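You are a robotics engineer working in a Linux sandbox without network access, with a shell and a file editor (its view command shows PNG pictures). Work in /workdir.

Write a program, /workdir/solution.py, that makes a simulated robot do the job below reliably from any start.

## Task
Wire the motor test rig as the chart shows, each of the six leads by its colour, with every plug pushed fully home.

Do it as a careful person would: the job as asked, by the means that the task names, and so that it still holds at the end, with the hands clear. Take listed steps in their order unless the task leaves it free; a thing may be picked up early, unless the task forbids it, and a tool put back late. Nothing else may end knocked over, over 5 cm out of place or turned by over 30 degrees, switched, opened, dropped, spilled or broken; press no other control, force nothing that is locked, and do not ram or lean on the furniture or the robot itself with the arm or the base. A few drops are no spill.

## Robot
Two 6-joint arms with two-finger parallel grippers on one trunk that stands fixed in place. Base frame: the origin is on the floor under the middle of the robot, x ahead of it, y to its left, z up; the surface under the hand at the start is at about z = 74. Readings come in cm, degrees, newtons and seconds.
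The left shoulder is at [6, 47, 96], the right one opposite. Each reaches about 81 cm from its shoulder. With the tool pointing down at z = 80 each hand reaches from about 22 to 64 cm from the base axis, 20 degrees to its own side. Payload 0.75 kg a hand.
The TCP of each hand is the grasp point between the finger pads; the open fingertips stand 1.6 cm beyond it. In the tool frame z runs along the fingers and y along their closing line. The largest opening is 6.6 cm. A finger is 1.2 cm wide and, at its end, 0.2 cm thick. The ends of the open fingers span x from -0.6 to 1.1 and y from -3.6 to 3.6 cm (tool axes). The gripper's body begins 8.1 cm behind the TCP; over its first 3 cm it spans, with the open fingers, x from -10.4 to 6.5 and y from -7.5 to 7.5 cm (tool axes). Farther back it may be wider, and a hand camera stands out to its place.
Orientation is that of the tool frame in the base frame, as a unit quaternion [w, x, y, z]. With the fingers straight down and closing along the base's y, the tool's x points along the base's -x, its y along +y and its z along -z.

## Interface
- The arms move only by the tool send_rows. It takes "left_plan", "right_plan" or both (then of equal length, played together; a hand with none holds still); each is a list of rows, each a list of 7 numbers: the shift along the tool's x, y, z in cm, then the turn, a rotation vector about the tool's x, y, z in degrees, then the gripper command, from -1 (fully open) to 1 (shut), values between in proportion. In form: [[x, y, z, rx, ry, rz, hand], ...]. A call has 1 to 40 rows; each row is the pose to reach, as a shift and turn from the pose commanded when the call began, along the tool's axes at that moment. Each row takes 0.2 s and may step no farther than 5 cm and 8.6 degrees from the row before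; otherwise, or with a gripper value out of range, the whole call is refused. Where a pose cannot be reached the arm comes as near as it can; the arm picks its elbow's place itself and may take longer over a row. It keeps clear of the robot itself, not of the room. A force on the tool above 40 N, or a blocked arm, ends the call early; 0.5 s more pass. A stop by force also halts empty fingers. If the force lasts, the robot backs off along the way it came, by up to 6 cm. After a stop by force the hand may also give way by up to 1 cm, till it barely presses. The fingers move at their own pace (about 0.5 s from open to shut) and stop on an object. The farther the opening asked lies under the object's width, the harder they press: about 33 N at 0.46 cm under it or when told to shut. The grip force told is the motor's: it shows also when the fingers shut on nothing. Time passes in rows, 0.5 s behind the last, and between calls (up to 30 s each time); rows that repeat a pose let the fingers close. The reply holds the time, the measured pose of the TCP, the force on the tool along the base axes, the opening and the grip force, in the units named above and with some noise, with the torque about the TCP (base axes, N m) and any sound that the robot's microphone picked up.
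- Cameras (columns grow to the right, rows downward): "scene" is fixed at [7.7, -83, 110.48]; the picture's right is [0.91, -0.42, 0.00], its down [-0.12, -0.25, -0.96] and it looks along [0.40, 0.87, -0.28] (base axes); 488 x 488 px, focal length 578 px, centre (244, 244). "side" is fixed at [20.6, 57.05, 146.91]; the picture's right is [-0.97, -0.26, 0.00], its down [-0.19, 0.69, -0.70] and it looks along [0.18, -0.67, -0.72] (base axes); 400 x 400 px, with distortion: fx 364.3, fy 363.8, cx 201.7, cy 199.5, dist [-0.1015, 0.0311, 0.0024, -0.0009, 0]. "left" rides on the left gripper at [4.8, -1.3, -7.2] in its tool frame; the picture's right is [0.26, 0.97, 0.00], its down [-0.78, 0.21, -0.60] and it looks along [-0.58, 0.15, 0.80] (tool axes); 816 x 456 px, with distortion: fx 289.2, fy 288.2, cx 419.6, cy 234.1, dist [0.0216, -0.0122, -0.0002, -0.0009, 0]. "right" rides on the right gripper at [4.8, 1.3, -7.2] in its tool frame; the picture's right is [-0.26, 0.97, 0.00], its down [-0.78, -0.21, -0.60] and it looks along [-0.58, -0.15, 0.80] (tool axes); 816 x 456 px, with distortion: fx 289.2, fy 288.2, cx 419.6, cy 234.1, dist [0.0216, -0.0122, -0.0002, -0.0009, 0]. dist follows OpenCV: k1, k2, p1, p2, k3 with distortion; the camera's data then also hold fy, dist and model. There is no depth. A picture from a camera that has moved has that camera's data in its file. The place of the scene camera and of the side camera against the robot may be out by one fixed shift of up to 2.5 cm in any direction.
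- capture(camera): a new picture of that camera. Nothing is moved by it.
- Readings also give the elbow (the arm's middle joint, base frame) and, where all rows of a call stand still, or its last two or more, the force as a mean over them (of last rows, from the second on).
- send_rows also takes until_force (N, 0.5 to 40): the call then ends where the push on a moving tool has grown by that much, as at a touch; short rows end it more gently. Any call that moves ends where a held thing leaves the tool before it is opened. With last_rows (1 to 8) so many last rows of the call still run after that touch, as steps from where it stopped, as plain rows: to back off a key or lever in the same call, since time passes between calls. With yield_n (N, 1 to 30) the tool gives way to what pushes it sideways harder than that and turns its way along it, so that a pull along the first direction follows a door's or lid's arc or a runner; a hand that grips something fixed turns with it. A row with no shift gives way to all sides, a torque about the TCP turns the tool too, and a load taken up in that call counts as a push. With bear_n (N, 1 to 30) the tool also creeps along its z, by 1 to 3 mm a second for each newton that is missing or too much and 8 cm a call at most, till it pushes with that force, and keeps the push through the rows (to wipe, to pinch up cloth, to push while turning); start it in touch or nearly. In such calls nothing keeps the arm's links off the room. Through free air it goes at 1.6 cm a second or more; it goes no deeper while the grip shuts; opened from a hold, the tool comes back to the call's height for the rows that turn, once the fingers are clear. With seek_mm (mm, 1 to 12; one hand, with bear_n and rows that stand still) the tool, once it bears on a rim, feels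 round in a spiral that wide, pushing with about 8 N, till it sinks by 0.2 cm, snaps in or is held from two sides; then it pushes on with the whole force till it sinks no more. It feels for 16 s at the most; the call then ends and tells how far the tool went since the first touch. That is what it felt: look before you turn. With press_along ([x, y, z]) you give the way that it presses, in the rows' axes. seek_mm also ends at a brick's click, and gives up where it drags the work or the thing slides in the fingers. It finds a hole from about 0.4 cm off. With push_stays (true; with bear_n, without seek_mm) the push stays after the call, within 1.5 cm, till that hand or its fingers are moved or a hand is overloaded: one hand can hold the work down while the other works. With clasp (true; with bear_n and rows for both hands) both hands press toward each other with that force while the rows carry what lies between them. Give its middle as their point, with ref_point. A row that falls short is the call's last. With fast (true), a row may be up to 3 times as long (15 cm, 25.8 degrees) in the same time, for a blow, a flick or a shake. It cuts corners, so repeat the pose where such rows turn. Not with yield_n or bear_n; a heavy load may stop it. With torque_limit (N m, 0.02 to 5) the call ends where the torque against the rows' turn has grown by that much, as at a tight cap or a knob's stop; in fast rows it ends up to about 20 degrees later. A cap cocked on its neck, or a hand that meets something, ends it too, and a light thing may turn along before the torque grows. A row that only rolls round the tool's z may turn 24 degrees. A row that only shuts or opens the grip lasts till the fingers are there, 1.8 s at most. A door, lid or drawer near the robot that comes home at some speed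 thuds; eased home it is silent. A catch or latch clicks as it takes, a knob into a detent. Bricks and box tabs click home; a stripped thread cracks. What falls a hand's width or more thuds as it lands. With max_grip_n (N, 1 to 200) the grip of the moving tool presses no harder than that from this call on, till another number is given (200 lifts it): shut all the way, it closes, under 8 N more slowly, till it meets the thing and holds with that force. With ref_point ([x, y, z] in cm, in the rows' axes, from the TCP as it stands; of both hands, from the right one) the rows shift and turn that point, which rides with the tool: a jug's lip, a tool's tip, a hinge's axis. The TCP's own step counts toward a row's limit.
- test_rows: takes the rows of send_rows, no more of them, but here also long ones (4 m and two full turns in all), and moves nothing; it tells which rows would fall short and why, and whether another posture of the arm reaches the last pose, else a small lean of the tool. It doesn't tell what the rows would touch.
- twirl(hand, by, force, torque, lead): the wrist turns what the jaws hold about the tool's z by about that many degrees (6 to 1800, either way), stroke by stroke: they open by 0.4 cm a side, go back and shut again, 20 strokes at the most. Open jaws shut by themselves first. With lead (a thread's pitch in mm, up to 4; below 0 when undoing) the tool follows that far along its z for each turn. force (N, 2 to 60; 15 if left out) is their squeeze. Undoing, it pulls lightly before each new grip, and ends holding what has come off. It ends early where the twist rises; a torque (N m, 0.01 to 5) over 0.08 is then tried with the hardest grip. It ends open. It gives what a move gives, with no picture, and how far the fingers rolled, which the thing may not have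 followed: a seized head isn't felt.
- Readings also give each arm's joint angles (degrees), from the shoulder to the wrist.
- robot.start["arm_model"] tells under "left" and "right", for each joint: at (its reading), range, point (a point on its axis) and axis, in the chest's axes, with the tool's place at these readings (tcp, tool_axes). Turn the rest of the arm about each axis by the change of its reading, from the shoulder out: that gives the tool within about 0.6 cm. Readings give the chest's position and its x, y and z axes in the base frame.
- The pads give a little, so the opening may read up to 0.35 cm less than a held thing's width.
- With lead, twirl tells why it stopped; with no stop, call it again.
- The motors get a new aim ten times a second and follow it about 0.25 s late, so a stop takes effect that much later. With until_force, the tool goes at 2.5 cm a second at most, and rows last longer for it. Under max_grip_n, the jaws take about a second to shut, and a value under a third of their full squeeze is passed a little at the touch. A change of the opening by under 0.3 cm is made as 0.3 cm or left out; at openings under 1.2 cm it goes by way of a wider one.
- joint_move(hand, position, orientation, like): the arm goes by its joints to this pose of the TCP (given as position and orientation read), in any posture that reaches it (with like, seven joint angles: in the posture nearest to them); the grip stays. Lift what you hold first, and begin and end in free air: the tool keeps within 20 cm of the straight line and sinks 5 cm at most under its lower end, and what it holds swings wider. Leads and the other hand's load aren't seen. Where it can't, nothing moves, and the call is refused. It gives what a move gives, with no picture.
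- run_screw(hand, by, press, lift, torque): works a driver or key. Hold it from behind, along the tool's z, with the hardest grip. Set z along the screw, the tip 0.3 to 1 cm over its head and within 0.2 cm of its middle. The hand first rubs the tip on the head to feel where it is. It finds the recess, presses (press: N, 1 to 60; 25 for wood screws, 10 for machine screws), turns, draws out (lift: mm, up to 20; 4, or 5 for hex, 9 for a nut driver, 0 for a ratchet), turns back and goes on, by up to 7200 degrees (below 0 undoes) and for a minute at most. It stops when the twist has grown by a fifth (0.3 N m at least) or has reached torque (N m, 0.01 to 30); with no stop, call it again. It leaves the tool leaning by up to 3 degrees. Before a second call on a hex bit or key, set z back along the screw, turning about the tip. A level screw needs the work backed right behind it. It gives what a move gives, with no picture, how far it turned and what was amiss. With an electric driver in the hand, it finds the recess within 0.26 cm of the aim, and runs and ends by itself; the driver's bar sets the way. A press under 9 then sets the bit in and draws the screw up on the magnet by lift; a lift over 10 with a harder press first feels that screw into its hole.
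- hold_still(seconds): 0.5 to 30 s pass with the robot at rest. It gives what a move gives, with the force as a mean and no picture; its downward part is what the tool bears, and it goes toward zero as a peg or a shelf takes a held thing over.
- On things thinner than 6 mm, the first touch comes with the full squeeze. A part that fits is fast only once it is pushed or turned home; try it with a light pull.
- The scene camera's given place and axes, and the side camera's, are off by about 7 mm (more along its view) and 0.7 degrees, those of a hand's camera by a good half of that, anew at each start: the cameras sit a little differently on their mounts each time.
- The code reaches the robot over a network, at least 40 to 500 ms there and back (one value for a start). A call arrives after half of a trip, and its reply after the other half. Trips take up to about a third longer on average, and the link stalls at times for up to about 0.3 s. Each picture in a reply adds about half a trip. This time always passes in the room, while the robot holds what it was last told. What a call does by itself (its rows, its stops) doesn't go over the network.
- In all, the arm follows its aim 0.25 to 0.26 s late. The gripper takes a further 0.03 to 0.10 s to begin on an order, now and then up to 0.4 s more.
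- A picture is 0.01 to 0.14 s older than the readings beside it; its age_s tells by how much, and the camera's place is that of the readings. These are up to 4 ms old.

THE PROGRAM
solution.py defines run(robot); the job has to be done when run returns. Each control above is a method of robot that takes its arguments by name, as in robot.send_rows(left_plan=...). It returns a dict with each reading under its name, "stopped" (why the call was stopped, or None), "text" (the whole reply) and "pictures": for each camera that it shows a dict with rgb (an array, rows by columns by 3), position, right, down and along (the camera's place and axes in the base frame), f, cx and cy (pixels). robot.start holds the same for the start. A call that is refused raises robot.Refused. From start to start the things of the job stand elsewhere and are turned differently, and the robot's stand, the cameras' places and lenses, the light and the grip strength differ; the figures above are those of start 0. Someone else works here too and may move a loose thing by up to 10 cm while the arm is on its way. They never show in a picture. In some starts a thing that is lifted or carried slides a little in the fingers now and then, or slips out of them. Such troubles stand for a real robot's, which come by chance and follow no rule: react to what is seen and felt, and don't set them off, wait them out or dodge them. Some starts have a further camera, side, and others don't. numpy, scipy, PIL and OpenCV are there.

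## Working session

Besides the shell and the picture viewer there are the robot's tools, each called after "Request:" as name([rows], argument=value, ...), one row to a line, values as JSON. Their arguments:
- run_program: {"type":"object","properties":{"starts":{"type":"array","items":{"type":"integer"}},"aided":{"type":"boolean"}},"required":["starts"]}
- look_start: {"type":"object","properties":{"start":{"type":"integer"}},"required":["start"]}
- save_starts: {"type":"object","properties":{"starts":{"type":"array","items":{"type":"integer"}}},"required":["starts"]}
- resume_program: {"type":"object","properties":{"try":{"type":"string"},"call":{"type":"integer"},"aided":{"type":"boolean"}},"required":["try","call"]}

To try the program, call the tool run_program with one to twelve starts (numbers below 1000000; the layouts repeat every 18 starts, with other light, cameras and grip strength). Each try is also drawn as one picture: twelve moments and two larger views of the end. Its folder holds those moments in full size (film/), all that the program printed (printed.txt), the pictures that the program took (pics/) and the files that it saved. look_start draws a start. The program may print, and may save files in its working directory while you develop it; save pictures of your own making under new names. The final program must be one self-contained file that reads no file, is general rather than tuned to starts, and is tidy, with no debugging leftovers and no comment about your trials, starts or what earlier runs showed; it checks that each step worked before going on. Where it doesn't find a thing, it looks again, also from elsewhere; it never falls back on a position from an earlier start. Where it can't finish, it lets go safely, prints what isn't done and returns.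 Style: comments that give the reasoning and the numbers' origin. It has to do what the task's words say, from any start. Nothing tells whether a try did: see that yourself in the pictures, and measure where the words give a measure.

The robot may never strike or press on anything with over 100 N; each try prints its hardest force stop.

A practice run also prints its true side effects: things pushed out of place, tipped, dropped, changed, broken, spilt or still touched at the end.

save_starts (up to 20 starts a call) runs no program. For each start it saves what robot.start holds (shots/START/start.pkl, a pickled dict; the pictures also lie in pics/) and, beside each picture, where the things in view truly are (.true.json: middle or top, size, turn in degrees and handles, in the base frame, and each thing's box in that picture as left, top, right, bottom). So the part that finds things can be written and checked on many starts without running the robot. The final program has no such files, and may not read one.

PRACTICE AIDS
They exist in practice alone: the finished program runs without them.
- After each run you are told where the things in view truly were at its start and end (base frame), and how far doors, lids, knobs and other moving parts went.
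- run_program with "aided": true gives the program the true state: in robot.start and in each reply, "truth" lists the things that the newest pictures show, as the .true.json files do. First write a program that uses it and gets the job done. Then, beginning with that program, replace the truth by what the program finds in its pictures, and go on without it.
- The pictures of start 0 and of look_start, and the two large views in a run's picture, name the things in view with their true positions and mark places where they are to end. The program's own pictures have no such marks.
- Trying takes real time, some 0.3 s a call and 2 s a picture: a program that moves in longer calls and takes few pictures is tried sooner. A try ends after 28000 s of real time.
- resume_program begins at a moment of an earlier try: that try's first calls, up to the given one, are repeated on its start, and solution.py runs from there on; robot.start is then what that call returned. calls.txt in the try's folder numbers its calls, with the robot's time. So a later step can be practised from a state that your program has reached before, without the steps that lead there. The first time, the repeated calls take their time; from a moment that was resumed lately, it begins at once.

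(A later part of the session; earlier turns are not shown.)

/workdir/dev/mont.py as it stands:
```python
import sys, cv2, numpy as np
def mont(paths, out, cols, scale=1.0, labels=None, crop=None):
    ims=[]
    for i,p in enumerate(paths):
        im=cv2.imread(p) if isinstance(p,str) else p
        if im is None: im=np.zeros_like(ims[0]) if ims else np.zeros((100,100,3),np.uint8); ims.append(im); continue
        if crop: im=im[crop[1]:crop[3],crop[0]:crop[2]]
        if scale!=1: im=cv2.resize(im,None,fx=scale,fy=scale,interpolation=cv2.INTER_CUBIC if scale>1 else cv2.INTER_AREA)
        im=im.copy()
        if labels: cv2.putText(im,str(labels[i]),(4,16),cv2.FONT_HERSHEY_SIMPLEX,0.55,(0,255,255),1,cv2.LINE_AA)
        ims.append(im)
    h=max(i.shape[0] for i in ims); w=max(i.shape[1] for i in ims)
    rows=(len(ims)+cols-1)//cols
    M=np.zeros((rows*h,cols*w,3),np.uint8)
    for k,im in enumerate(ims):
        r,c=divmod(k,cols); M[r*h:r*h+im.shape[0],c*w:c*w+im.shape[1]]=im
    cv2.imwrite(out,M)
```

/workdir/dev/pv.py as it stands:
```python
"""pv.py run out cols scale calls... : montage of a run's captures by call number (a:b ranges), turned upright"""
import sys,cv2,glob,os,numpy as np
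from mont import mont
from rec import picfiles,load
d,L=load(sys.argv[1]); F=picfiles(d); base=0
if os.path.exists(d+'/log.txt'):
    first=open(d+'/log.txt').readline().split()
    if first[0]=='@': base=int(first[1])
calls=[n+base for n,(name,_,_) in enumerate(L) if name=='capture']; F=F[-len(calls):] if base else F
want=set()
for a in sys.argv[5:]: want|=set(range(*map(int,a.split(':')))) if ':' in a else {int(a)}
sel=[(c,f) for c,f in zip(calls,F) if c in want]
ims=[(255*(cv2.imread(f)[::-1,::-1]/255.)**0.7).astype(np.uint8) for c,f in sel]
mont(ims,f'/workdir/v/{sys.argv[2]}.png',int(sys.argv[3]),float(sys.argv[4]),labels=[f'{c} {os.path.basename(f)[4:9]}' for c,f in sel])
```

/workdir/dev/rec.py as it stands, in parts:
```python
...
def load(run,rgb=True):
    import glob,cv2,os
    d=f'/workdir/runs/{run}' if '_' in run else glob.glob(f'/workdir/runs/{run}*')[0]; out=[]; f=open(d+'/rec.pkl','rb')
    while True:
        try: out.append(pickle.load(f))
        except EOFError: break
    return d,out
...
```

View /workdir/v/a.png

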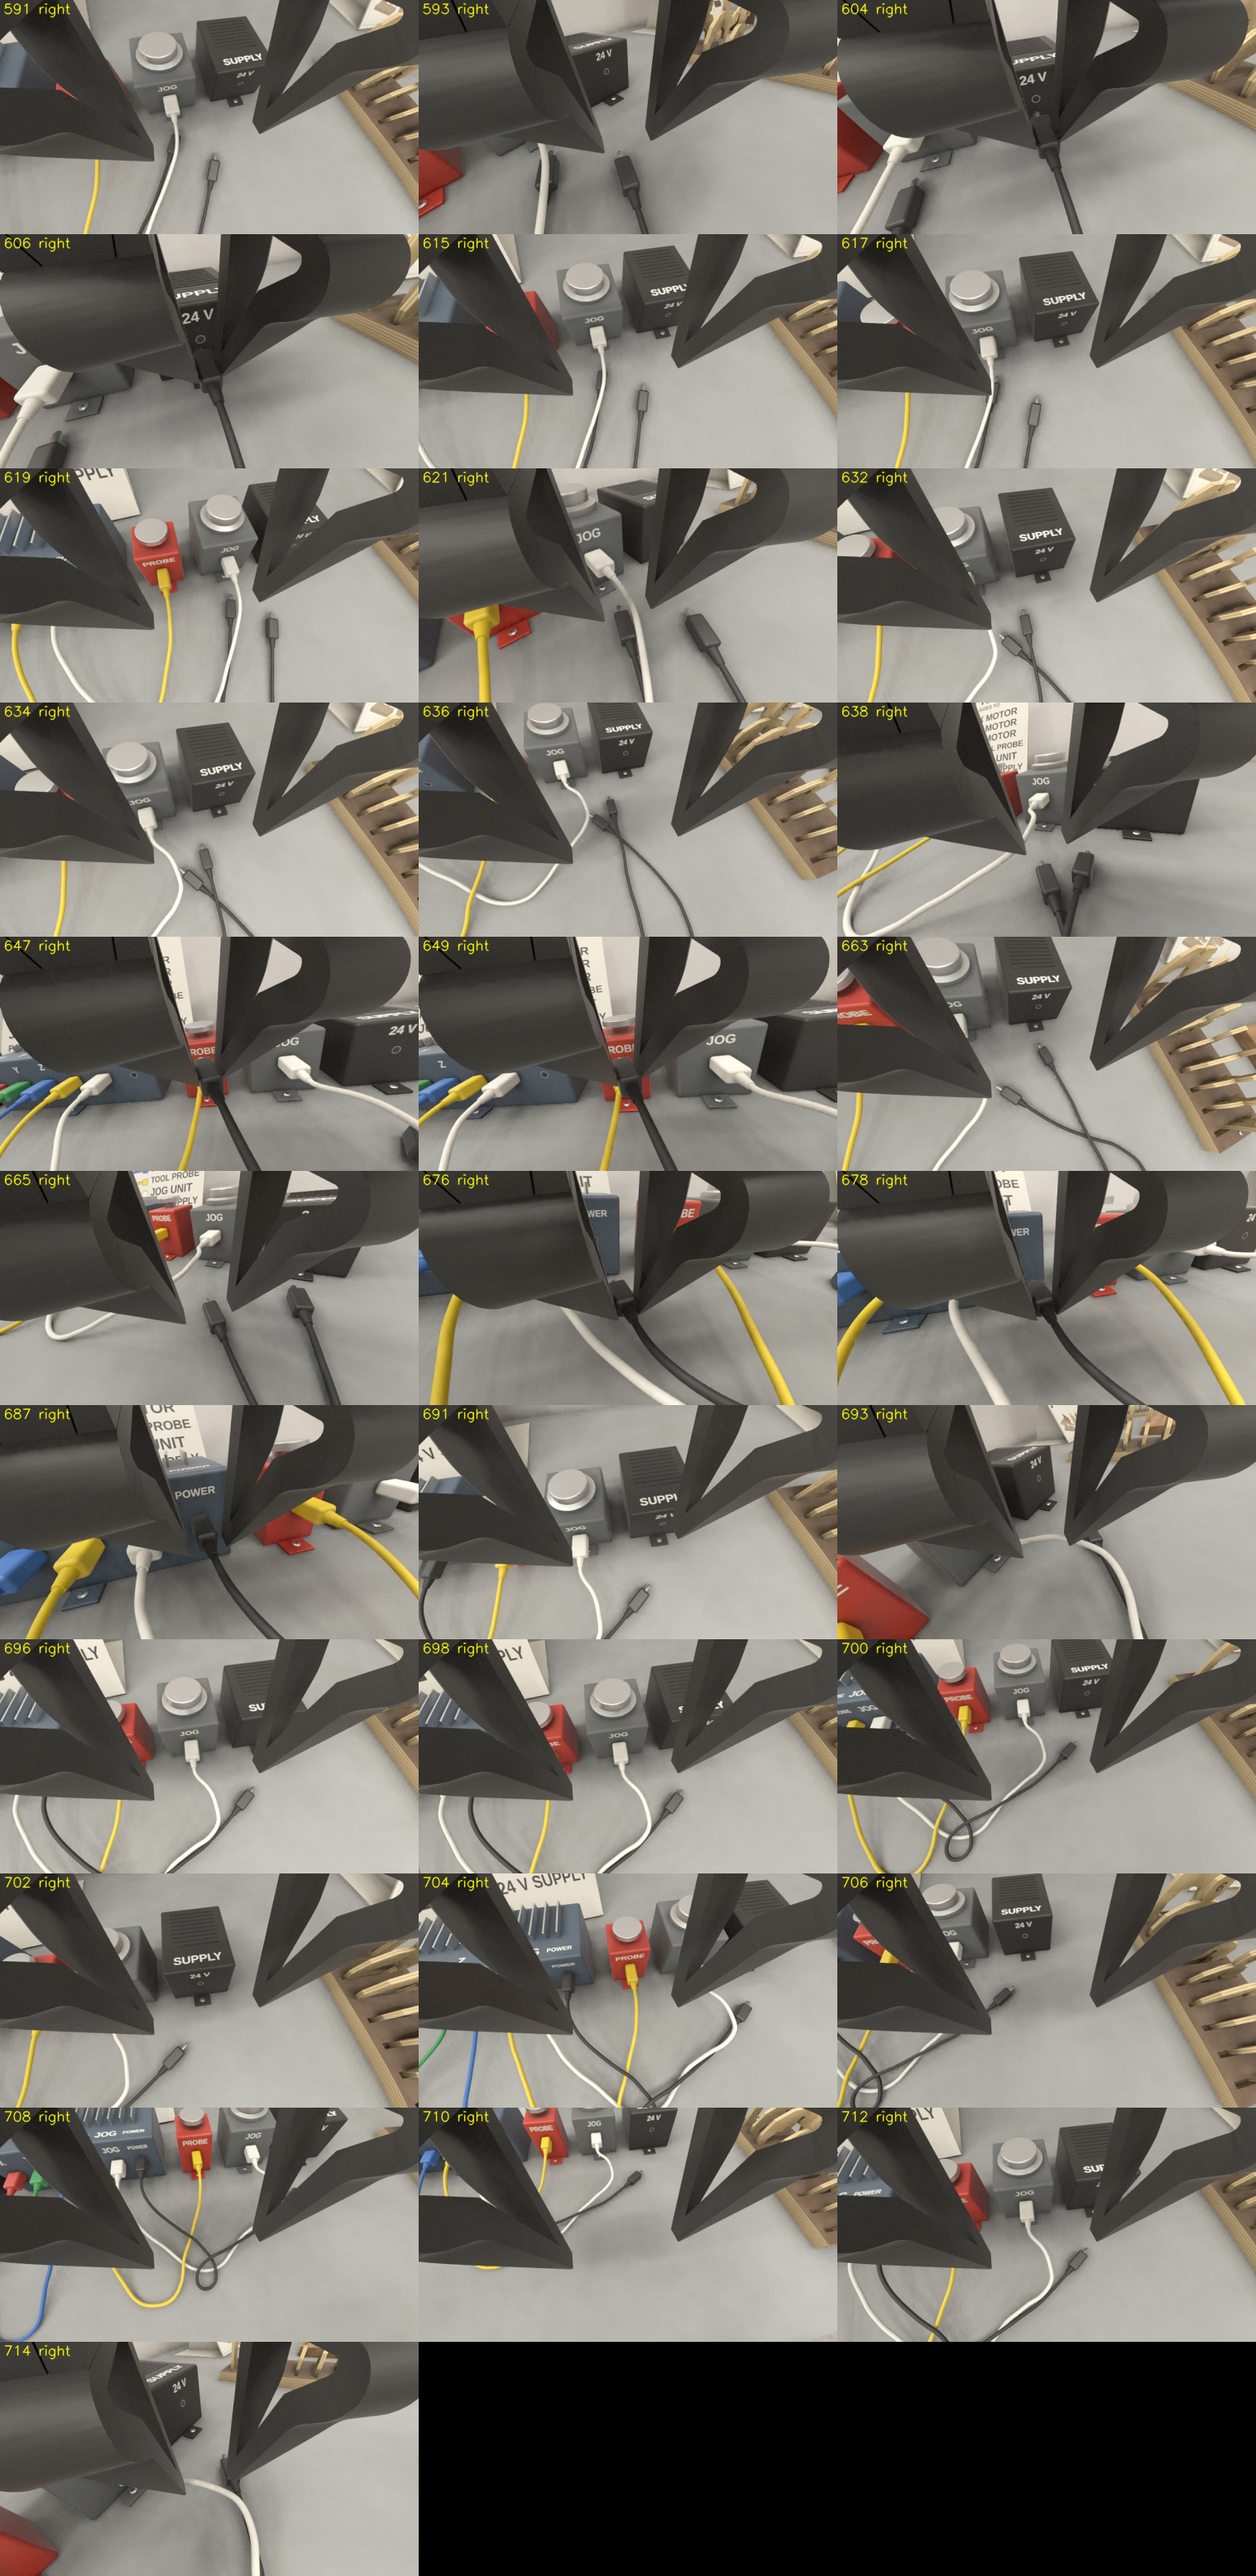

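```bash
cd /workdir/dev; cat > cl.py <<'E'
"""cl.py run a b : list calls"""
import sys,numpy as np,os
from rec import load
np.set_printoptions(precision=2,suppress=True,linewidth=220)
d,L=load(sys.argv[1]); a,b=map(int,sys.argv[2:4]); base=0
first=open(d+'/log.txt').readline().split()
if first[0]=='@': base=int(first[1])
for n,(name,kw,r) in enumerate(L):
    n+=base
    if a<=n<=b:
        if name=='capture': print(n,'capture'); continue
        h='left' if 'left_plan' in kw or kw.get('hand')=='left' else 'right'
        rows=kw.get(h+'_plan',[[0]*7])
        print(n,name[:4],h[0],len(rows),np.array(rows[-1]),{k:v for k,v in kw.items() if 'plan' not in k} or '',r[h+'_position'],r[h+'_wrist_force'],r[h+'_finger_gap'],r[h+'_joint angles'] if len(sys.argv)>4 else '',str(r['stopped'] or '')[:150],r.get('heard') or '')
E
python cl.py 011_start6 636 672 j; python cl.py 011_start6 712 726 j
```

```text
636 capture
637 send r 9 [ -6.45   0.4    7.21  -6.61 -38.6  -36.31   0.25]  [41.85, -50.22, 79.66] [0.7, -0.3, 1.8] 2.54 [-18.2, 16.7, 0.0, 133.8, 67.9, 26.1, -115.3]  
638 capture
639 send r 1 [1.11 0.04 1.7  0.34 0.39 0.28 0.43]  [41.86, -50.23, 77.52] [0.3, 0.1, 1.8] 1.92 [-17.8, 20.7, 0.0, 134.1, 77.5, 23.8, -124.6]  
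640 send r 1 [ 0.1   0.13  0.08 -0.13  0.33 -0.36  0.43]  [41.77, -50.23, 77.48] [0.2, -0.1, 1.3] 1.92 [-17.8, 20.7, 0.0, 134.1, 76.9, 23.8, -124.5]  
641 send r 1 [-0.03  0.05  0.06  0.03  0.07 -0.36  0.43]  [41.7, -50.14, 77.44] [-0.2, -0.5, 1.6] 1.92 [-17.7, 20.8, 0.0, 134.1, 76.5, 23.8, -124.3]  
642 send r 1 [ 0.33 -0.29  1.16  0.43 -0.2  -0.    0.43]  [41.63, -49.91, 76.14] [-3.8, 0.5, 3.9] 1.92 [-17.1, 23.2, 0.0, 134.1, 82.0, 23.0, -129.8]  
643 send r 1 [ 0.01 -0.2  -0.03  0.08 -0.27  0.12  0.43]  [41.74, -50.04, 76.05] [-2.8, 2.3, 2.1] 1.92 [-17.3, 23.5, 0.0, 133.9, 82.1, 22.9, -130.2]  
644 send r 1 [ 0.  0.  0. -0.  0. -0.  1.]  [41.85, -50.05, 76.1] [-1.4, -0.9, 1.9] 1.19 [-17.3, 23.5, 0.0, 133.9, 82.9, 22.9, -130.6]  
645 send r 2 [-3.88 -0.58 -5.9   1.48 -1.57 -0.38  1.  ]  [42.11, -50.2, 82.5] [-0.3, -0.3, -5.0] 1.19 [-17.6, 11.3, 0.0, 133.7, 59.8, 27.0, -104.8]  
646 send r 8 [-11.22  15.8   10.1   15.51  -0.25  31.06   1.  ]  [44.6, -38.7, 82.44] [-5.3, -1.0, 1.3] 1.19 [11.1, 11.8, 0.0, 134.4, 62.8, 2.1, -66.0]  
647 capture
648 send r 4 [-1.33  0.45  1.58  0.45  0.78  0.2   1.  ]  [46.47, -38.34, 81.59] [-4.9, -1.0, 2.9] 1.19 [11.1, 15.7, 0.0, 130.1, 46.3, 2.8, -50.2]  
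649 capture
650 send r 4 [-0.54  0.37  0.45  0.39  0.19 -0.36  1.  ]  [47.12, -37.96, 82.34] [-1.0, -1.2, 1.9] 1.19 [11.9, 15.2, 0.0, 128.5, 15.3, 3.9, -19.0]  
651 send r 4 [-0.01  0.34  0.18  0.35 -0.28 -1.06  1.  ]  [47.32, -38.04, 82.09] [-0.7, -1.2, 1.7] 1.19 [11.5, 15.9, 0.0, 128.4, 30.0, 3.2, -35.7]  
652 send r 4 [0.12 0.37 0.18 0.29 0.08 0.08 1.  ]  [47.36, -38.08, 81.94] [-1.1, -1.8, 2.2] 1.19 [11.7, 16.1, 0.0, 128.6, 25.1, 2.4, -30.2]  
653 send r 4 [ 0.06  0.36  0.17  0.32 -0.13 -0.48  1.  ]  [47.58, -37.83, 81.98] [-0.4, -0.1, 0.5] 1.19 [11.8, 16.4, 0.0, 128.3, 40.9, 2.2, -48.2]  
654 send r 4 [ 0.05  0.36  0.17  0.31 -0.14 -0.48  1.  ]  [47.76, -37.82, 82.0] [1.2, -1.1, 0.2] 1.19 [11.5, 16.6, 0.0, 128.1, 57.7, 2.3, -67.4]  
655 send r 7 [ 0.05  0.37  0.16  0.31 -0.16 -0.48  1.  ]  [47.49, -37.54, 81.86] [1.7, -1.1, -0.1] 1.19 [12.3, 16.6, 0.0, 128.7, 60.9, 1.3, -70.7]  
656 send r 4 [  0.14  -5.77  -3.65 -15.79  -4.81 -22.25   1.  ]  [47.38, -37.67, 81.74] [0.3, -0.1, 0.0] 1.19 [11.9, 16.6, 0.0, 128.7, 56.2, 2.0, -66.4]  
657 send r 5 [ 11.74  -9.95  -1.5  -11.97   5.97  -8.84   1.  ]  [41.41, -50.94, 77.77] [1.2, -0.4, 2.9] 1.19 [-18.8, 20.1, 0.0, 132.5, 64.7, 25.1, -113.0]  
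658 send r 1 [ 0.79  0.51  1.48 -0.2   0.25 -0.47  1.  ]  [41.15, -50.82, 76.17] [-2.8, -2.1, 10.6] 1.19 [-18.8, 23.0, 0.0, 133.0, 71.9, 24.0, -120.9]  
659 send r 1 [-0.    0.    0.   -0.    0.   -0.    0.34]  [41.18, -50.82, 76.17] [-0.2, 0.4, -0.1] 2.19 [-18.8, 23.1, 0.0, 133.0, 72.1, 24.0, -121.3]  
660 send r 1 [-0.75  0.16 -3.79 -1.    2.48 -0.22  0.34]  [39.77, -51.31, 78.8] [1.3, 0.0, -4.0] 2.19 [-19.3, 16.8, 0.0, 133.0, 50.4, 27.7, -99.0]  
661 send r 1 [-0.29  0.06 -3.23 -0.87  5.    0.64  0.34]  [38.88, -51.83, 81.8] [-0.3, 0.0, -3.6] 2.19 [-19.1, 11.2, 0.0, 130.9, 33.0, 34.7, -80.6]  
662 send r 9 [-3.83 -1.27 -2.81  9.83 34.65 37.74 -1.  ]  [41.91, -51.69, 86.38] [-7.2, 0.7, -1.0] 6.59 [-4.1, 21.3, 0.0, 101.6, -6.4, 73.2, 0.7]  
663 capture
664 send r 10 [  0.43   1.42   8.14  -7.9  -35.64 -43.59   0.13]  [39.6, -50.83, 78.7] [1.2, -0.6, 1.5] 2.89 [-16.8, 16.6, 0.0, 131.9, 41.1, 27.3, -94.8]  
665 capture
666 send r 1 [ 0.05 -0.83  1.63  0.93 -1.02 -0.6   0.31]  [39.89, -50.82, 76.99] [-3.6, 1.4, 2.7] 2.3 [-16.8, 20.1, 0.0, 131.7, 46.8, 25.0, -101.0]  
667 send r 1 [-0.22 -0.01  0.2  -0.14 -0.48 -0.29  0.31]  [40.21, -50.94, 76.91] [-5.3, -0.7, 4.7] 2.3 [-17.0, 20.5, 0.0, 131.5, 48.5, 24.6, -102.7]  
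668 send r 1 [-0.18 -0.    0.01 -0.13 -0.4  -0.12  0.31]  [40.49, -50.94, 76.92] [-4.4, -0.2, 2.9] 2.3 [-16.9, 20.7, 0.0, 131.1, 48.9, 24.6, -103.2]  
669 send r 1 [-0.37  0.27 -0.63  0.31 -0.68 -0.41  0.31]  [40.57, -50.67, 77.18] [5.8, -1.6, -4.8] 2.3 [-16.7, 20.4, 0.0, 131.1, 49.5, 25.1, -104.1]  
670 send r 1 [ 1.38  0.37  2.01 -0.72  0.93  0.62  0.31]  [40.5, -50.65, 75.81] [-5.9, -1.3, 20.2] 2.21 [-16.9, 22.8, 0.0, 131.5, 55.9, 23.3, -110.7]  
671 send r 1 [-0.58 -0.29 -0.03 -0.09 -0.97 -0.35  0.31]  [40.51, -50.64, 75.83] [-13.1, -1.1, 19.3] 2.21 [-17.1, 22.9, 0.0, 131.4, 55.7, 23.7, -110.4]  
672 send r 1 [-0.1  -0.11  0.02  0.16 -0.26 -0.06  0.31]  [40.54, -50.67, 75.82] [-15.3, -0.3, 22.5] 2.16 [-17.2, 23.0, 0.0, 131.3, 55.7, 23.9, -110.2]  
712 capture
713 send r 10 [ -0.7   -1.11   7.66   0.84 -20.3   52.16   0.13]  [43.78, -47.43, 79.65] [2.0, -0.3, 2.7] 2.89 [2.0, 19.6, 0.0, 120.2, -9.2, 32.7, 55.7]  
714 capture
715 send r 2 [-0.19  0.22  1.85  0.09 -0.58  0.44  0.31]  [43.6, -47.44, 77.52] [-3.9, 0.4, 2.8] 2.3 [2.2, 22.9, 0.0, 120.5, -11.1, 29.8, 57.9]  
716 send r 2 [-0.3  -0.45  0.27  0.83  0.04  0.69  0.31]  [43.72, -47.72, 77.21] [-3.7, 1.8, 3.0] 2.32 [1.9, 23.5, 0.0, 120.4, -11.5, 29.3, 58.4]  
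717 send r 1 [-0.52 -0.2  -0.12  0.01 -0.49  0.71  0.31]  [43.88, -48.1, 77.32] [-5.0, 2.1, 1.4] 2.32 [1.4, 23.5, 0.0, 120.0, -12.1, 29.5, 58.6]  
718 send r 1 [-0.27 -0.47  0.05  0.56 -0.08  0.66  0.31]  [43.88, -48.57, 77.33] [-1.2, 1.1, 1.3] 2.32 [0.9, 23.5, 0.0, 120.0, -12.7, 29.7, 59.5]  
719 send r 1 [ 0.06 -0.46  1.52  0.34 -0.01  0.74  0.31]  [43.95, -48.63, 76.9] [-12.9, 6.4, 29.4] 2.38 [0.8, 24.2, 0.0, 120.0, -13.2, 28.9, 60.6]  
720 send r 1 [ 0.01 -0.58  0.51  0.51  0.18  0.49  0.31]  [44.45, -48.54, 76.49] [-0.5, -0.5, 2.1] 2.27 [1.1, 25.0, 0.0, 119.9, -14.3, 26.9, 61.9] stopped in row 1 (right hand): the force on the tool passed its limit at 54 N (the readings are from after the stop); the commanded pose is now the me 
721 send r 1 [-0.2  -2.12  1.15  3.23  1.03  0.73  0.31]  [44.35, -48.78, 76.44] [-3.7, 6.6, 22.2] 2.24 [1.2, 25.2, 0.0, 119.8, -16.0, 27.4, 63.5]  
722 send r 1 [ 0.  0.  0. -0.  0. -0.  1.]  [44.12, -49.23, 76.34] [-6.4, 4.7, 20.6] 0.51 [0.7, 25.4, 0.0, 119.6, -16.3, 28.3, 63.3]  
723 send r 1 [ 0.    0.    0.   -0.    0.   -0.    0.31]  [44.16, -49.09, 76.4] [0.6, 1.7, 5.0] 2.27 [1.0, 25.3, 0.0, 119.6, -17.0, 28.3, 64.0]  
724 send r 1 [-0.84  0.1  -4.03 -0.61 -1.35  1.47  0.31]  [43.6, -50.15, 79.05] [5.1, 0.2, -4.7] 2.27 [-0.4, 20.7, 0.0, 120.2, -15.4, 32.7, 62.7]  
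725 send r 1 [-0.95  0.4  -3.02 -0.4  -0.45  0.63  0.31]  [43.54, -50.19, 81.8] [0.0, 0.2, -4.9] 2.27 [-0.6, 16.7, 0.0, 119.3, -13.3, 37.9, 60.8]  
726 send r 9 [ -0.9   -0.22  -3.97   0.56  22.41 -52.4   -1.  ]  [43.63, -50.38, 86.62] [-6.8, 1.5, 0.2] 6.56 [-4.8, 21.0, 0.0, 100.6, -0.6, 70.2, -5.0]  
```

```bash
cd /workdir/runs; for r in 013 014; do echo == $r; cut -c1-170 ${r}_start0/log.txt | grep -v "^       "; done; sed -n 170,260p 011_start4/log.txt | cut -c1-150 | grep -n "NO WAY\|OPEN\|FAILED"
```

```text
== 013
@ 75 0 0
  refind blue 2 [(array([49.42,  2.14, 74.41]), 37, 0)]
blue -> driver right 35 back 1.45 open 2.7 risk 0.0   t 130.1 call 79
  hover 0.81 88 [ 0.05 -0.13  0.05  0.08  0.6   0.08]
  down [ 0.04  0.05 -0.05]
  shut 1.58 32.7
  in hand 0.59 68 [ 0.04  0.    0.04  0.05 -0.5   0.37] 1.58
  in hand 0.58 67 [ 0.04  0.   -0.01  0.13 -0.37  0.47] 1.58
  socket 0.87 336 [ 0.   -0.06  0.02  0.05 -0.34  0.3 ] [0.01 0.01 0.01]
peck [0.   0.14] [-0.27  0.21  0.09] [0.12 0.13 0.1 ] [-6.3, -7.5, 1.9] 
peck [-0.14  0.13] [-0.2  -0.1  -0.05] [ 0.15 -0.02  0.12] [-7.3, -9.4, 1.4] 
peck [-0.08 -0.02] [-0.11 -0.09 -0.08] [0.23 0.09 0.11] [-7.8, -9.0, 2.7] 
peck [ 0.13 -0.03] [-0.04  0.12  0.14] [0.16 0.27 0.11] [-7.3, -6.9, 1.5] 
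peck [ 0.02 -0.14] [-0.09 -0.02 -0.07] [ 0.15  0.17 -0.15] [-2.8, -4.0, 2.5] 
peck [0.1  0.01] [-0.22  0.12 -0.03] [0.18 0.17 0.12] [-5.9, -7.2, 1.9] 
peck [-0.07  0.09] [-0.21 -0.08  0.09] [0.16 0.03 0.11] [-6.4, -8.5, 2.7] 
peck [-0.08 -0.01] [-0.26 -0.21 -0.34] [0.17 0.05 0.12] [-7.3, -8.1, 1.5] 
peck [-0.15 -0.03] [-0.21 -0.01  0.15] [0.2  0.06 0.14] [-8.0, -7.4, 3.3] 
peck [-0.12 -0.07] [-0.11 -0.05  0.02] [ 0.21 -0.03  0.07] [-7.2, -9.2, 2.2] 
peck [ 0.1  -0.07] [-0.12  0.09 -0.04] [0.18 0.19 0.05] [-7.9, -8.6, 3.1] 
peck [-0.01  0.14] [-0.22 -0.1  -0.01] [0.19 0.14 0.18] [-8.1, -8.6, 0.9] 
peck [0.18 0.07] [-0.11  0.33  0.22] [0.19 0.34 0.13] [-6.9, -8.8, 1.4] 
peck [ 0.02 -0.07] [-0.2  -0.18 -0.26] [0.21 0.17 0.07] [-7.9, -9.6, 2.9] 
peck [-0.14  0.14] [-0.14  0.05  0.29] [0.15 0.14 0.31] [-5.3, -3.3, 0.9] 
peck [ 0.01 -0.12] [-0.07 -0.01 -0.02] [0.2  0.15 0.02] [-7.6, -8.4, 3.0] 
peck [0.05 0.08] [-0.17  0.12  0.08] [0.12 0.13 0.03] [-6.5, -8.8, 1.0] 
peck [0.05 0.13] [-0.15 -0.11 -0.11] [0.16 0.18 0.21] [-7.3, -8.2, 1.7] 
peck [-0.18  0.01] [-0.16 -0.27  0.04] [ 0.19 -0.02  0.13] [-6.7, -8.5, 1.5] 
peck [-0.02 -0.13] [-0.08  0.   -0.02] [0.16 0.2  0.05] [-7.3, -8.5, 2.3] 
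peck [0.06 0.11] [-0.15  0.17  0.06] [0.15 0.21 0.26] [-6.8, -7.8, 1.5] 
peck [ 0.04 -0.07] [-0.12  0.01  0.06] [0.22 0.17 0.14] [-9.9, -11.2, 4.7] 
peck [0.14 0.  ] [-0.28  0.01 -0.23] [0.17 0.34 0.14] [-7.9, -9.1, 1.1] 
peck [0.   0.08] [-0.07  0.08  0.11] [0.15 0.15 0.2 ] [-6.6, -8.2, 2.1] 
peck [-0.14  0.1 ] [-0.25 -0.05  0.27] [0.22 0.02 0.22] [-7.4, -8.8, 3.2] 
peck [0.07 0.09] [-0.09  0.    0.06] [0.17 0.22 0.14] [-6.8, -9.7, 1.2] 
peck [-0.12  0.09] [-0.11 -0.09  0.08] [0.22 0.01 0.18] [-7.8, -7.1, 3.7] 
peck [-0.12 -0.13] [-0.11 -0.03  0.01] [ 0.19 -0.05 -0.1 ] [-7.5, -7.6, 0.5] 
peck [0.14 0.11] [-0.12  0.17  0.16] [0.22 0.16 0.06] [-6.7, -8.1, 1.4] 
peck [ 0.15 -0.01] [-0.23  0.05 -0.17] [0.16 0.24 0.03] [-6.9, -7.6, 1.6] 
peck [-0.09 -0.15] [-0.12 -0.06 -0.12] [ 0.18  0.04 -0.06] [-6.6, -8.5, 1.0] 
peck [0.06 0.07] [-0.23 -0.04 -0.21] [0.14 0.15 0.19] [-7.5, -9.0, 0.3] 
peck [ 0.13 -0.07] [-0.03  0.16  0.22] [0.16 0.3  0.05] [-7.1, -8.0, 2.0] 
peck [-0.11  0.04] [-0.2  -0.28 -0.17] [0.21 0.02 0.17] [-7.4, -8.6, 2.0] 
peck [0.12 0.14] [-0.26  0.18  0.17] [0.18 0.34 0.24] [-8.2, -8.4, 2.2] 
peck [-0.14 -0.01] [-0.1   0.07  0.16] [0.21 0.11 0.18] [-5.5, -5.4, 2.2] 
peck [ 0.16 -0.02] [-0.06  0.18  0.05] [0.21 0.12 0.01] [-5.5, -4.9, 2.3] 
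peck [ 0.04 -0.14] [-0.19 -0.05 -0.17] [ 0.26  0.11 -0.  ] [-9.1, -9.6, 2.7] 
peck [0.07 0.13] [-0.25 -0.05 -0.12] [0.18 0.19 0.22] [-8.0, -8.1, 1.5] 
peck [0.13 0.12] [0.01 0.21 0.32] [0.18 0.43 0.24] [-3.7, -3.7, 1.7] 
one [0.15 0.14 0.07]
one [0.17 0.16 0.08]
one [0.18 0.18 0.07]
one [0.17 0.17 0.08]
one [0.16 0.16 0.07]
one [0.2  0.13 0.06]
one [0.16 0.13 0.06]
one [0.17 0.14 0.07]
one [0.16 0.16 0.07]
one [0.17 0.13 0.06]
one [0.16 0.11 0.08]
one [0.18 0.14 0.07]
Traceback (most recent call last):
  File "solution.py", line 1375, in run
    try: _run(r)
  File "solution.py", line 1411, in _run
    try: job.wire(LEADS[LEAD])
  File "solution.py", line 1325, in wire
    if not (self.plug_in(way) if way.spot is None else self.move_aside(way)):
  File "solution.py", line 1287, in plug_in
    if not self.insert(way, held):
  File "solution.py", line 1400, in insert
    point=apply(held,[0,0,0]); commands,_,_=arm.course([aim(length)],0.2); base=commands[-1]; lean=arm.lean(point,home[:3,0]); note('lean',lean)
  File "solution.py", line 573, in course
    for before, after in zip((self.tool,) + targets, targets):
TypeError: can only concatenate tuple (not "list") to tuple

== 014
@ 75 0 0
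  refind blue 2 [(array([49.42,  2.14, 74.41]), 37, -1)]
blue -> driver right 35 back 1.45 open 2.7 risk 0.0   t 130.1 call 79
  hover 0.82 88 [ 0.05 -0.16  0.04  0.72  0.29  0.16]
  down [ 0.05  0.07 -0.05]
  shut 1.58 32.7
  in hand 0.58 68 [ 0.06  0.    0.06 -0.11  0.3   0.36] 1.58
  in hand 0.59 68 [ 0.04 -0.   -0.    0.14 -0.64  0.43] 1.58
  socket 0.85 351 [-0.02 -0.06  0.03  0.06 -0.34  0.34] [0.01 0.01 0.01]
lean [-0.44 -0.03 -0.04 -0.17 -0.03 -0.  ]
peck [-0.2  -0.24] [-0.39 -0.23 -0.37] [ 0.19  0.08 -0.2  -0.08  0.19  0.21] [-9.7, -3.2, 1.1] 
peck [-0.08 -0.24] [-0.44 -0.09 -0.44] [ 0.32  0.12 -0.06 -0.05 -0.07  0.09] [-6.2, 0.8, 0.1] 
peck [ 0.04 -0.24] [-0.44  0.04 -0.29] [ 0.31  0.09 -0.06 -0.2   0.17  0.15] [-7.6, -1.8, -0.3] 
peck [-0.2  -0.16] [-0.43 -0.32 -0.31] [ 0.26 -0.05  0.06  0.05  0.18  0.13] [-8.5, -2.2, 0.9] 
peck [-0.08 -0.16] [-0.41 -0.3  -0.23] [ 0.29 -0.03  0.05 -0.06  0.08  0.1 ] [-10.9, -5.7, -0.8] 
peck [ 0.04 -0.16] [-0.42 -0.1  -0.08] [ 0.26  0.15  0.07 -0.27  0.05  0.  ] [-13.3, -8.3, 1.2] 
peck [-0.2  -0.08] [-0.34 -0.23 -0.03] [ 0.26 -0.05  0.17 -0.09 -0.06  0.21] [-8.5, -2.4, 0.8] 
peck [-0.08 -0.08] [-0.5  -0.2  -0.23] [ 0.35  0.04  0.13  0.34  0.04 -0.02] [-9.7, -3.4, 0.0] 
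peck [ 0.04 -0.08] [-0.43 -0.08 -0.06] [ 0.34  0.09  0.13 -0.2   0.02  0.14] [-8.7, -3.1, 0.5] 
peck [-0.2  0. ] [-0.34 -0.29 -0.08] [ 0.24 -0.07  0.26  0.02  0.04 -0.13] [-10.2, -3.8, 0.4] 
peck [-0.08  0.  ] [-0.52 -0.22 -0.07] [ 0.34  0.02  0.25 -0.07  0.16  0.07] [-10.2, -5.7, -0.3] 
peck [0.04 0.  ] [-0.43 -0.11  0.03] [ 0.34  0.11  0.25 -0.21 -0.09  0.14] [-7.8, -2.1, 0.1] 
peck [-0.08 -0.08] [-0.4  -0.16 -0.07] [ 0.37  0.06  0.24  0.3   0.03 -0.29] [-9.2, -2.3, 0.6] 
lean [-0.44 -0.03 -0.04 -0.17 -0.04 -0.  ]
in [ 0.37  0.02  0.24 -0.03  0.26 -0.42] [-11.0, -11.2, 3.2] None
push 4 [ 0.41  0.07  0.22 -0.3   0.48 -0.05] [-15.31, -10.4, 4.26] None None
push 8 [ 0.54  0.12  0.21  0.13  0.35 -0.27] [-14.41, -3.98, 1.43] None None
push 12 [ 0.58  0.16  0.19 -0.05  0.34 -0.1 ] [-18.03, -3.06, 0.2] None None
push 16 [ 0.66  0.17  0.21 -0.09  0.23  0.01] [-23.36, -3.97, -0.76] None None
Traceback (most recent call last):
  File "solution.py", line 1375, in run
    try: _run(r)
  File "solution.py", line 1413, in _run
    try: job.wire(LEADS[LEAD])
  File "solution.py", line 1325, in wire
    if not (self.plug_in(way) if way.spot is None else self.move_aside(way)):
  File "solution.py", line 1287, in plug_in
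    if not self.insert(way, held):
  File "solution.py", line 1405, in insert
    arm.send([arm.forward(base+lean*g) for g in (f-2,f,f,f)],1); note('push',f,tip(),arm.reading('mean force'),self.link.reply.get('heard'),self.link.reply['stopped'])
  File "solution.py", line 533, in reading
    return self.link.reply[f"{self.hand}_{name}"]
KeyError: 'right_mean force'

18:NO WAY green
65:  FAILED
```

```bash
cd /workdir/dev; python - <<'E'
from rec import load
d,L=load('014_start0')
for name,kw,r in L[-3:]:
    print(r['text'][:900]); print('---')
E
grep -h "push\| tip" ../runs/011_start*/log.txt | grep -A1 "snap" | grep -v "^--" | cut -c1-175 | awk '{printf "%s", $0; if (NR%2==0) print ""}' | sed 's/it sank and bears again, or is held fro//; s/the force on the tool passed its limit/LIMIT/; s/push {.bear_n.: //; s/, .seek_mm.: 3//' | cut -c1-200
```

```text
time_s: 221.0
left_position: [30.14, 39.42, 100.31]
left_orientation: [-0.073, -0.05, 0.996, -0.028]
left_wrist_force: [-0.1, -0.4, 0.0]
left_mean force: [0.31, -0.29, -0.12]
left_ft_torque: [-0.01, -0.02, 0.04]
left_finger_gap: 6.6
left_gripper_force: 0.0
left_joint angles: [13.2, -14.2, 0.0, 116.6, 5.4, 84.8, 18.1]
left_elbow: [4.52, 47.41, 126.51]
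right_position: [50.2, -4.86, 78.9]
right_orientation: [0.27, 0.071, 0.96, -0.004]
right_wrist_force: [-18.2, -2.8, 0.3]
right_mean force: [-18.03, -3.06, 0.2]
right_ft_torque: [0.06, 0.24, -0.03]
right_finger_gap: 1.58
right_gripper_force: 32.8
right_joint angles: [51.8, 53.7, 0.0, 61.9, -34.0, 51.2, 78.9]
right_elbow: [23.1, -25.2, 108.9]
right joints allow a turn about the tool's z of: [90.0, -250.0]
chest position: [-0.03, 0.01, 95.99]
chest axes: [[1.0, 0.0, 0.0003], [0.0, 1.0, 0.0], [-0.0003, 0.0, 1.0]]
---
time_s: 222.5
left_position: [30.14, 39.42, 100.31]
left_orientation: [-0.073, -0.05, 0.996, -0.028]
left_wrist_force: [0.1, -0.4, -0.3]
left_mean force: [0.26, 0.12, 0.4]
left_ft_torque: [0.02, 0.01, 0.03]
left_finger_gap: 6.6
left_gripper_force: 0.2
left_joint angles: [13.2, -14.2, 0.0, 116.6, 5.4, 84.8, 18.1]
left_elbow: [4.52, 47.41, 126.51]
right_position: [50.28, -4.85, 78.91]
right_orientation: [0.271, 0.07, 0.96, -0.004]
right_wrist_force: [-26.4, -6.2, 0.7]
right_mean force: [-23.36, -3.97, -0.76]
right_ft_torque: [0.22, 0.11, 0.15]
right_finger_gap: 1.58
right_gripper_force: 33.4
right_joint angles: [51.8, 53.9, 0.0, 61.7, -34.0, 51.2, 78.7]
right_elbow: [23.2, -25.21, 108.9]
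right joints allow a turn about the tool's z of: [90.0, -250.0]
chest position: [-0.04, 0.01, 95.99]
chest axes: [[1.0, 0.0, 0.0004], [0.0, 1.0, 0.0], [-0.0004, 0.0, 1.0]]
---
time_s: 223.7
left_position: [30.14, 39.41, 100.31]
left_orientation: [-0.073, -0.05, 0.996, -0.028]
left_wrist_force: [0.1, -1.0, 0.0]
left_ft_torque: [-0.01, 0.0, 0.03]
left_finger_gap: 6.6
left_gripper_force: 0.1
left_joint angles: [13.2, -14.2, 0.0, 116.6, 5.4, 84.8, 18.1]
left_elbow: [4.52, 47.41, 126.51]
right_position: [50.42, -5.03, 78.95]
right_orientation: [0.274, 0.069, 0.959, -0.003]
right_wrist_force: [-2.2, -5.0, 0.7]
right_ft_torque: [0.15, -0.27, 0.17]
right_finger_gap: 1.58
right_gripper_force: 33.1
right_joint angles: [51.6, 53.6, 0.0, 62.3, -34.5, 50.7, 78.9]
right_elbow: [23.21, -25.31, 108.99]
right joints allow a turn about the tool's z of: [90.0, -250.0]
chest position: [-0.0, 0.0, 95.99]
chest axes: [[1.0, 0.0, 0.0], [0.0, 1.0, 0.0], [0.0, 0.0, 1.0]]
stops so far: 1
stopped in row 3 (right hand): the arm was blocked; the commanded pose is now the measured one
---
  22} snap m [-14.74, 5.58, 3.32] [-2.0, 0.5, 3.5] [0.62, 0.02, -0.03] t 123.3 call 71  tip [ 0.96 -0.04  0.05 -0.61  2.13 -0.91]
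  22} snap m [-17.38, 5.27, 3.46] [-2.4, 1.3, 0.2] [0.87, -0.08, -0.1] t 311.9 call 211  tip [ 0.89 -0.   -0.01  1.49  3.54 -1.06]
  22} snap m [-16.3, 4.65, 4.37] [-2.9, 1.2, 2.8] [0.85, 0.15, -0.1] t 523.5 call 352  tip [ 0.93 -0.02 -0.06  1.04  2.45 -0.89]
  22} snap LIMIT a [-13.1, 6.4, 2.31] [0.4, -1.8, 1.5] [0.73, 0.05, 0.01] t 828.9 call 585  tip [ 0.95 -0.03 -0.03  1.34  2.68 -2.12]
  22} snap   [-11.17, -8.05, -0.47] [-1.9, -2.3, 3.8] [0.86, 0.01, -0.02] t 892.6 call 624  tip [1.5  0.07 0.04 0.37 1.46 0.58]
  22} snap   [-12.46, -4.89, 1.71] [-4.9, -2.3, 4.7] [1.46, -0.03, -0.34] t 1013.1 call 702  tip [ 1.63  0.03 -0.16 -0.45  1.81  0.49]
  22} snap   [-15.14, -3.22, 7.0] [-5.5, -2.1, 7.4] [0.68, 0.0, 0.06] t 1061.1 call 742  tip [ 0.86  0.03  0.01 -1.09  1.67 -0.01]
  22} snap  LIMIT  [-13.69, -8.01, 3.32] [-2.9, -2.5, 5.2] [0.68, -0.02, -0.01] t 1090.4 call 766  tip [ 0.85  0.04  0.09 -0.83  2.57 -0.06]
  22} snap   [-14.34, -0.45, 1.82] [-6.7, -1.0, 6.9] [1.02, 0.09, -0.32] t 1210.9 call 852  tip [ 1.04  0.07 -0.14 -0.24  2.07  0.43]
  22} snap   [-13.33, -6.28, 3.44] [-0.3, 4.0, 4.5] [0.83, -0.2, -0.02] t 304.8 call 162  tip [ 0.86  0.08 -0.13 -1.72  3.45  2.45]
  30} snap LIMIT a [-18.36, 12.49, 8.12] [-2.6, -0.5, 6.6] None t 404.7 call 211  tip [ 1.01 -0.08  0.01  0.01  4.04 -2.93]
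  22} snap m [-12.3, 5.13, 4.01] [-3.7, 2.2, 2.6] [0.63, -0.05, 0.02] t 525.7 call 276  tip [ 0.82 -0.06  0.06 -0.05  0.97 -0.64]
  22} snap  [-14.44, 7.36, 1.65] [-13.8, 0.2, -2.6] [0.65, 0.11, 0.21] t 693.5 call 380  tip [ 0.8  -0.07 -0.02  1.29  3.43 -2.35]
  30} snap LIMIT a [-22.39, 8.16, 9.93] [-0.3, 0.2, 6.6] None t 738.1 call 406  tip [ 1.1   0.02 -0.27  2.15  6.26 -0.6 ]
  22} snap   [-13.11, -9.62, 5.13] [-1.9, 0.7, 5.5] [1.42, -0.13, 0.03] t 780.2 call 428  tip [ 1.52  0.08 -0.08 -1.74  2.56  0.19]
  22} snap   [-12.74, -6.62, 1.32] [-5.6, -2.6, 6.1] [1.35, 0.03, -0.15] t 947.7 call 506  tip [ 1.55  0.03 -0.11 -0.62  1.8   0.1 ]
  22} snap   [-15.4, -5.24, 3.05] [-4.5, -0.6, 4.4] [0.62, 0.01, -0.01] t 981.8 call 530  tip [ 0.85  0.03  0.18 -0.91  2.13 -0.09]
  22} snap  LIMIT  [-15.99, -8.95, 3.87] [0.9, 1.7, 3.4] [0.86, 0.07, -0.13] t 1150.9 call 615  tip [ 0.88  0.1  -0.29 -3.47  6.69 -0.39]
  22} snap   [-14.86, -9.08, 6.48] [3.4, 2.7, 3.8] [0.89, -0.14, 0.02] t 1263.6 call 685  tip [ 1.    0.1  -0.15 -1.25  2.43  0.47]
  22} snap   [-15.22, -1.79, 7.4] [-2.8, 0.1, 4.5] [0.77, 0.01, 0.0] t 1332.6 call 728  tip [ 0.93  0.05 -0.15 -0.7   3.44  0.23]
  30} snap  LIMIT  [-19.51, -10.4, 9.83] [4.0, 3.7, 3.1] None t 115.2 call 69  tip [ 1.38  0.15 -0.38 -0.24  5.37  2.48]
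  30} snap  LIMIT  [-21.8, -9.46, 3.18] [-2.7, 0.0, 4.8] None t 449.9 call 294  tip [ 1.06  0.04 -0.11 -0.56  2.24  1.06]
  30} snap LIMIT a [-16.28, 11.24, 7.6] [2.1, -3.1, 5.4] None t 597.4 call 409  tip [ 1.2  -0.01 -0.31  1.84  4.35 -0.33]
  22} snap  [-14.23, -4.1, 1.41] [-12.4, -2.1, -1.9] [0.67, -0.2, 0.02] t 694.8 call 475  tip [ 0.78  0.06 -0.07 -0.54  2.14  2.78]
  22} snap   [-13.92, -7.04, 0.2] [-4.9, -1.9, 4.8] [1.4, -0.1, -0.07] t 723.4 call 503  tip [ 1.39  0.08  0.03  0.14  2.84 -0.25]
  22} snap   [-13.62, -2.34, 3.31] [-0.5, -0.9, 4.9] [0.71, 0.02, -0.01] t 747.5 call 525  tip [ 1.53  0.05 -0.13 -0.65  2.48  0.18]
  22} snap   [-15.74, -6.17, 3.62] [-0.7, -0.1, 3.4] [0.95, -0.11, -0.09] t 789.1 call 562  tip [ 0.91  0.04  0.11 -0.71  2.32  0.07]
  22} snap   [-15.56, -0.3, 3.92] [-3.5, -0.4, 5.8] [0.68, 0.01, -0.01] t 816.1 call 585  tip [ 0.86  0.04 -0.    0.18  1.92 -0.38]
  22} snap   [-14.24, -2.43, 1.54] [-3.5, -1.2, 4.0] [0.7, 0.03, 0.12] t 942.1 call 685  tip [ 0.71  0.07 -0.01 -0.67  2.43  1.1 ]
```

```bash
cd /workdir/dev; python cl.py 011_start4 217 230; python - <<'E'
import pickle,numpy as np
np.set_printoptions(precision=2,suppress=True,linewidth=200)
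for s in (0,4,6):
    S=pickle.load(open(f'/workdir/runs/011_start{s}/states.pkl','rb'))
    A=np.array([[a['sag'] for a in pickle.loads(v)['arms']] for v in S.values()])
    for h in (0,1): print(s,h,np.median(A[:,h],0),A[:,h].min(0),A[:,h].max(0))
E
python pv.py 011_start4 a 2 0.8 217 219 410:413
```

```text
217 capture
218 send l 8 [ -1.66   3.26   7.71  -2.51 -43.95  -3.46   0.01]  [38.89, 16.0, 79.58] [1.0, -0.7, 2.5] 3.3   
219 capture
220 send l 1 [ 0.33 -0.5   1.65  0.37 -0.51 -0.48  0.19]  [39.15, 15.67, 77.78] [-2.4, 4.2, 3.1] 2.71   
221 send l 1 [ 0.45  0.93  0.45 -0.84  0.58 -0.22  0.19]  [39.38, 16.32, 77.53] [1.0, -1.7, 1.9] 2.71   
222 send l 1 [-0.34  0.4   0.14 -0.77  0.12 -1.18  0.19]  [39.58, 16.69, 77.42] [-0.9, 1.0, 1.0] 2.71   
223 send l 1 [-0.6   0.17  0.13 -0.13 -0.56  0.29  0.19]  [39.89, 17.11, 77.47] [-2.0, 3.9, 1.2] 2.71   
224 send l 1 [ 0.31 -0.03  1.25  0.48 -0.03 -1.08  0.19]  [40.32, 16.91, 77.11] [-10.6, 8.6, 20.5] 2.77   
225 send l 1 [ 0.64  0.87  0.63 -0.87  0.99 -0.3   0.19]  [40.47, 16.84, 77.09] [-10.3, 4.5, 28.7] 2.81   
226 send l 1 [ 0.26  0.53  0.52 -0.68  0.78 -0.79  0.19]  [40.62, 16.84, 77.09] [-10.2, 4.3, 35.3] 2.74   
227 send l 1 [ 0.  0. -0. -0. -0. -0.  1.]  [40.77, 17.31, 77.08] [-2.1, 2.6, 3.9] 2.34  stopped in row 1 (left hand): the force on the tool passed its limit at 55 N (the readings are from after the stop); the commanded pose is now the mea 
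228 send l 1 [ 0.    0.    0.    0.    0.   -0.    0.19]  [40.79, 17.32, 77.1] [-0.1, -1.6, -0.1] 2.64   
229 send l 1 [-0.32  0.99 -2.01 -1.71  1.9  -1.54  0.19]  [40.12, 18.04, 78.25] [3.1, -4.0, -4.3] 2.64   
230 send l 2 [-1.29 -0.01 -2.46 -0.48  1.02 -0.17  0.19]  [39.65, 18.38, 80.79] [-0.7, 0.2, -5.0] 2.64   
0 0 [-0.29  0.28  0.03 -0.86 -0.35 -0.22] [-4.81 -0.74 -1.1  -3.47 -1.37 -0.83] [-0.02  0.48  1.39  0.78  0.05  1.37]
0 1 [-5.68 -0.76  0.02 -1.88 -0.38  0.36] [-5.83 -1.26 -2.61 -3.26 -0.73 -0.82] [0.14 0.34 0.54 1.22 0.69 1.39]
4 0 [-4.82  0.12 -1.01 -0.21 -0.92 -0.95] [-4.82 -1.16 -1.61 -2.1  -1.43 -1.54] [0.74 0.52 0.87 0.45 0.37 0.23]
4 1 [-0.19  0.36  0.15  0.11 -0.23 -0.31] [-4.21 -0.22 -1.64 -3.21 -3.38 -1.7 ] [0.13 0.68 0.81 0.85 0.09 1.4 ]
6 0 [ 0.17 -0.35  1.04 -0.86 -0.83  0.62] [-4.33 -0.64  0.03 -1.62 -2.25 -2.86] [ 0.19  0.47  1.57  0.44 -0.29  1.03]
6 1 [-0.04  0.11  0.34 -0.31 -0.14 -0.24] [-6.81 -3.99 -0.56 -4.63 -2.25 -3.16] [0.29 1.32 2.44 3.18 2.68 3.51]
```

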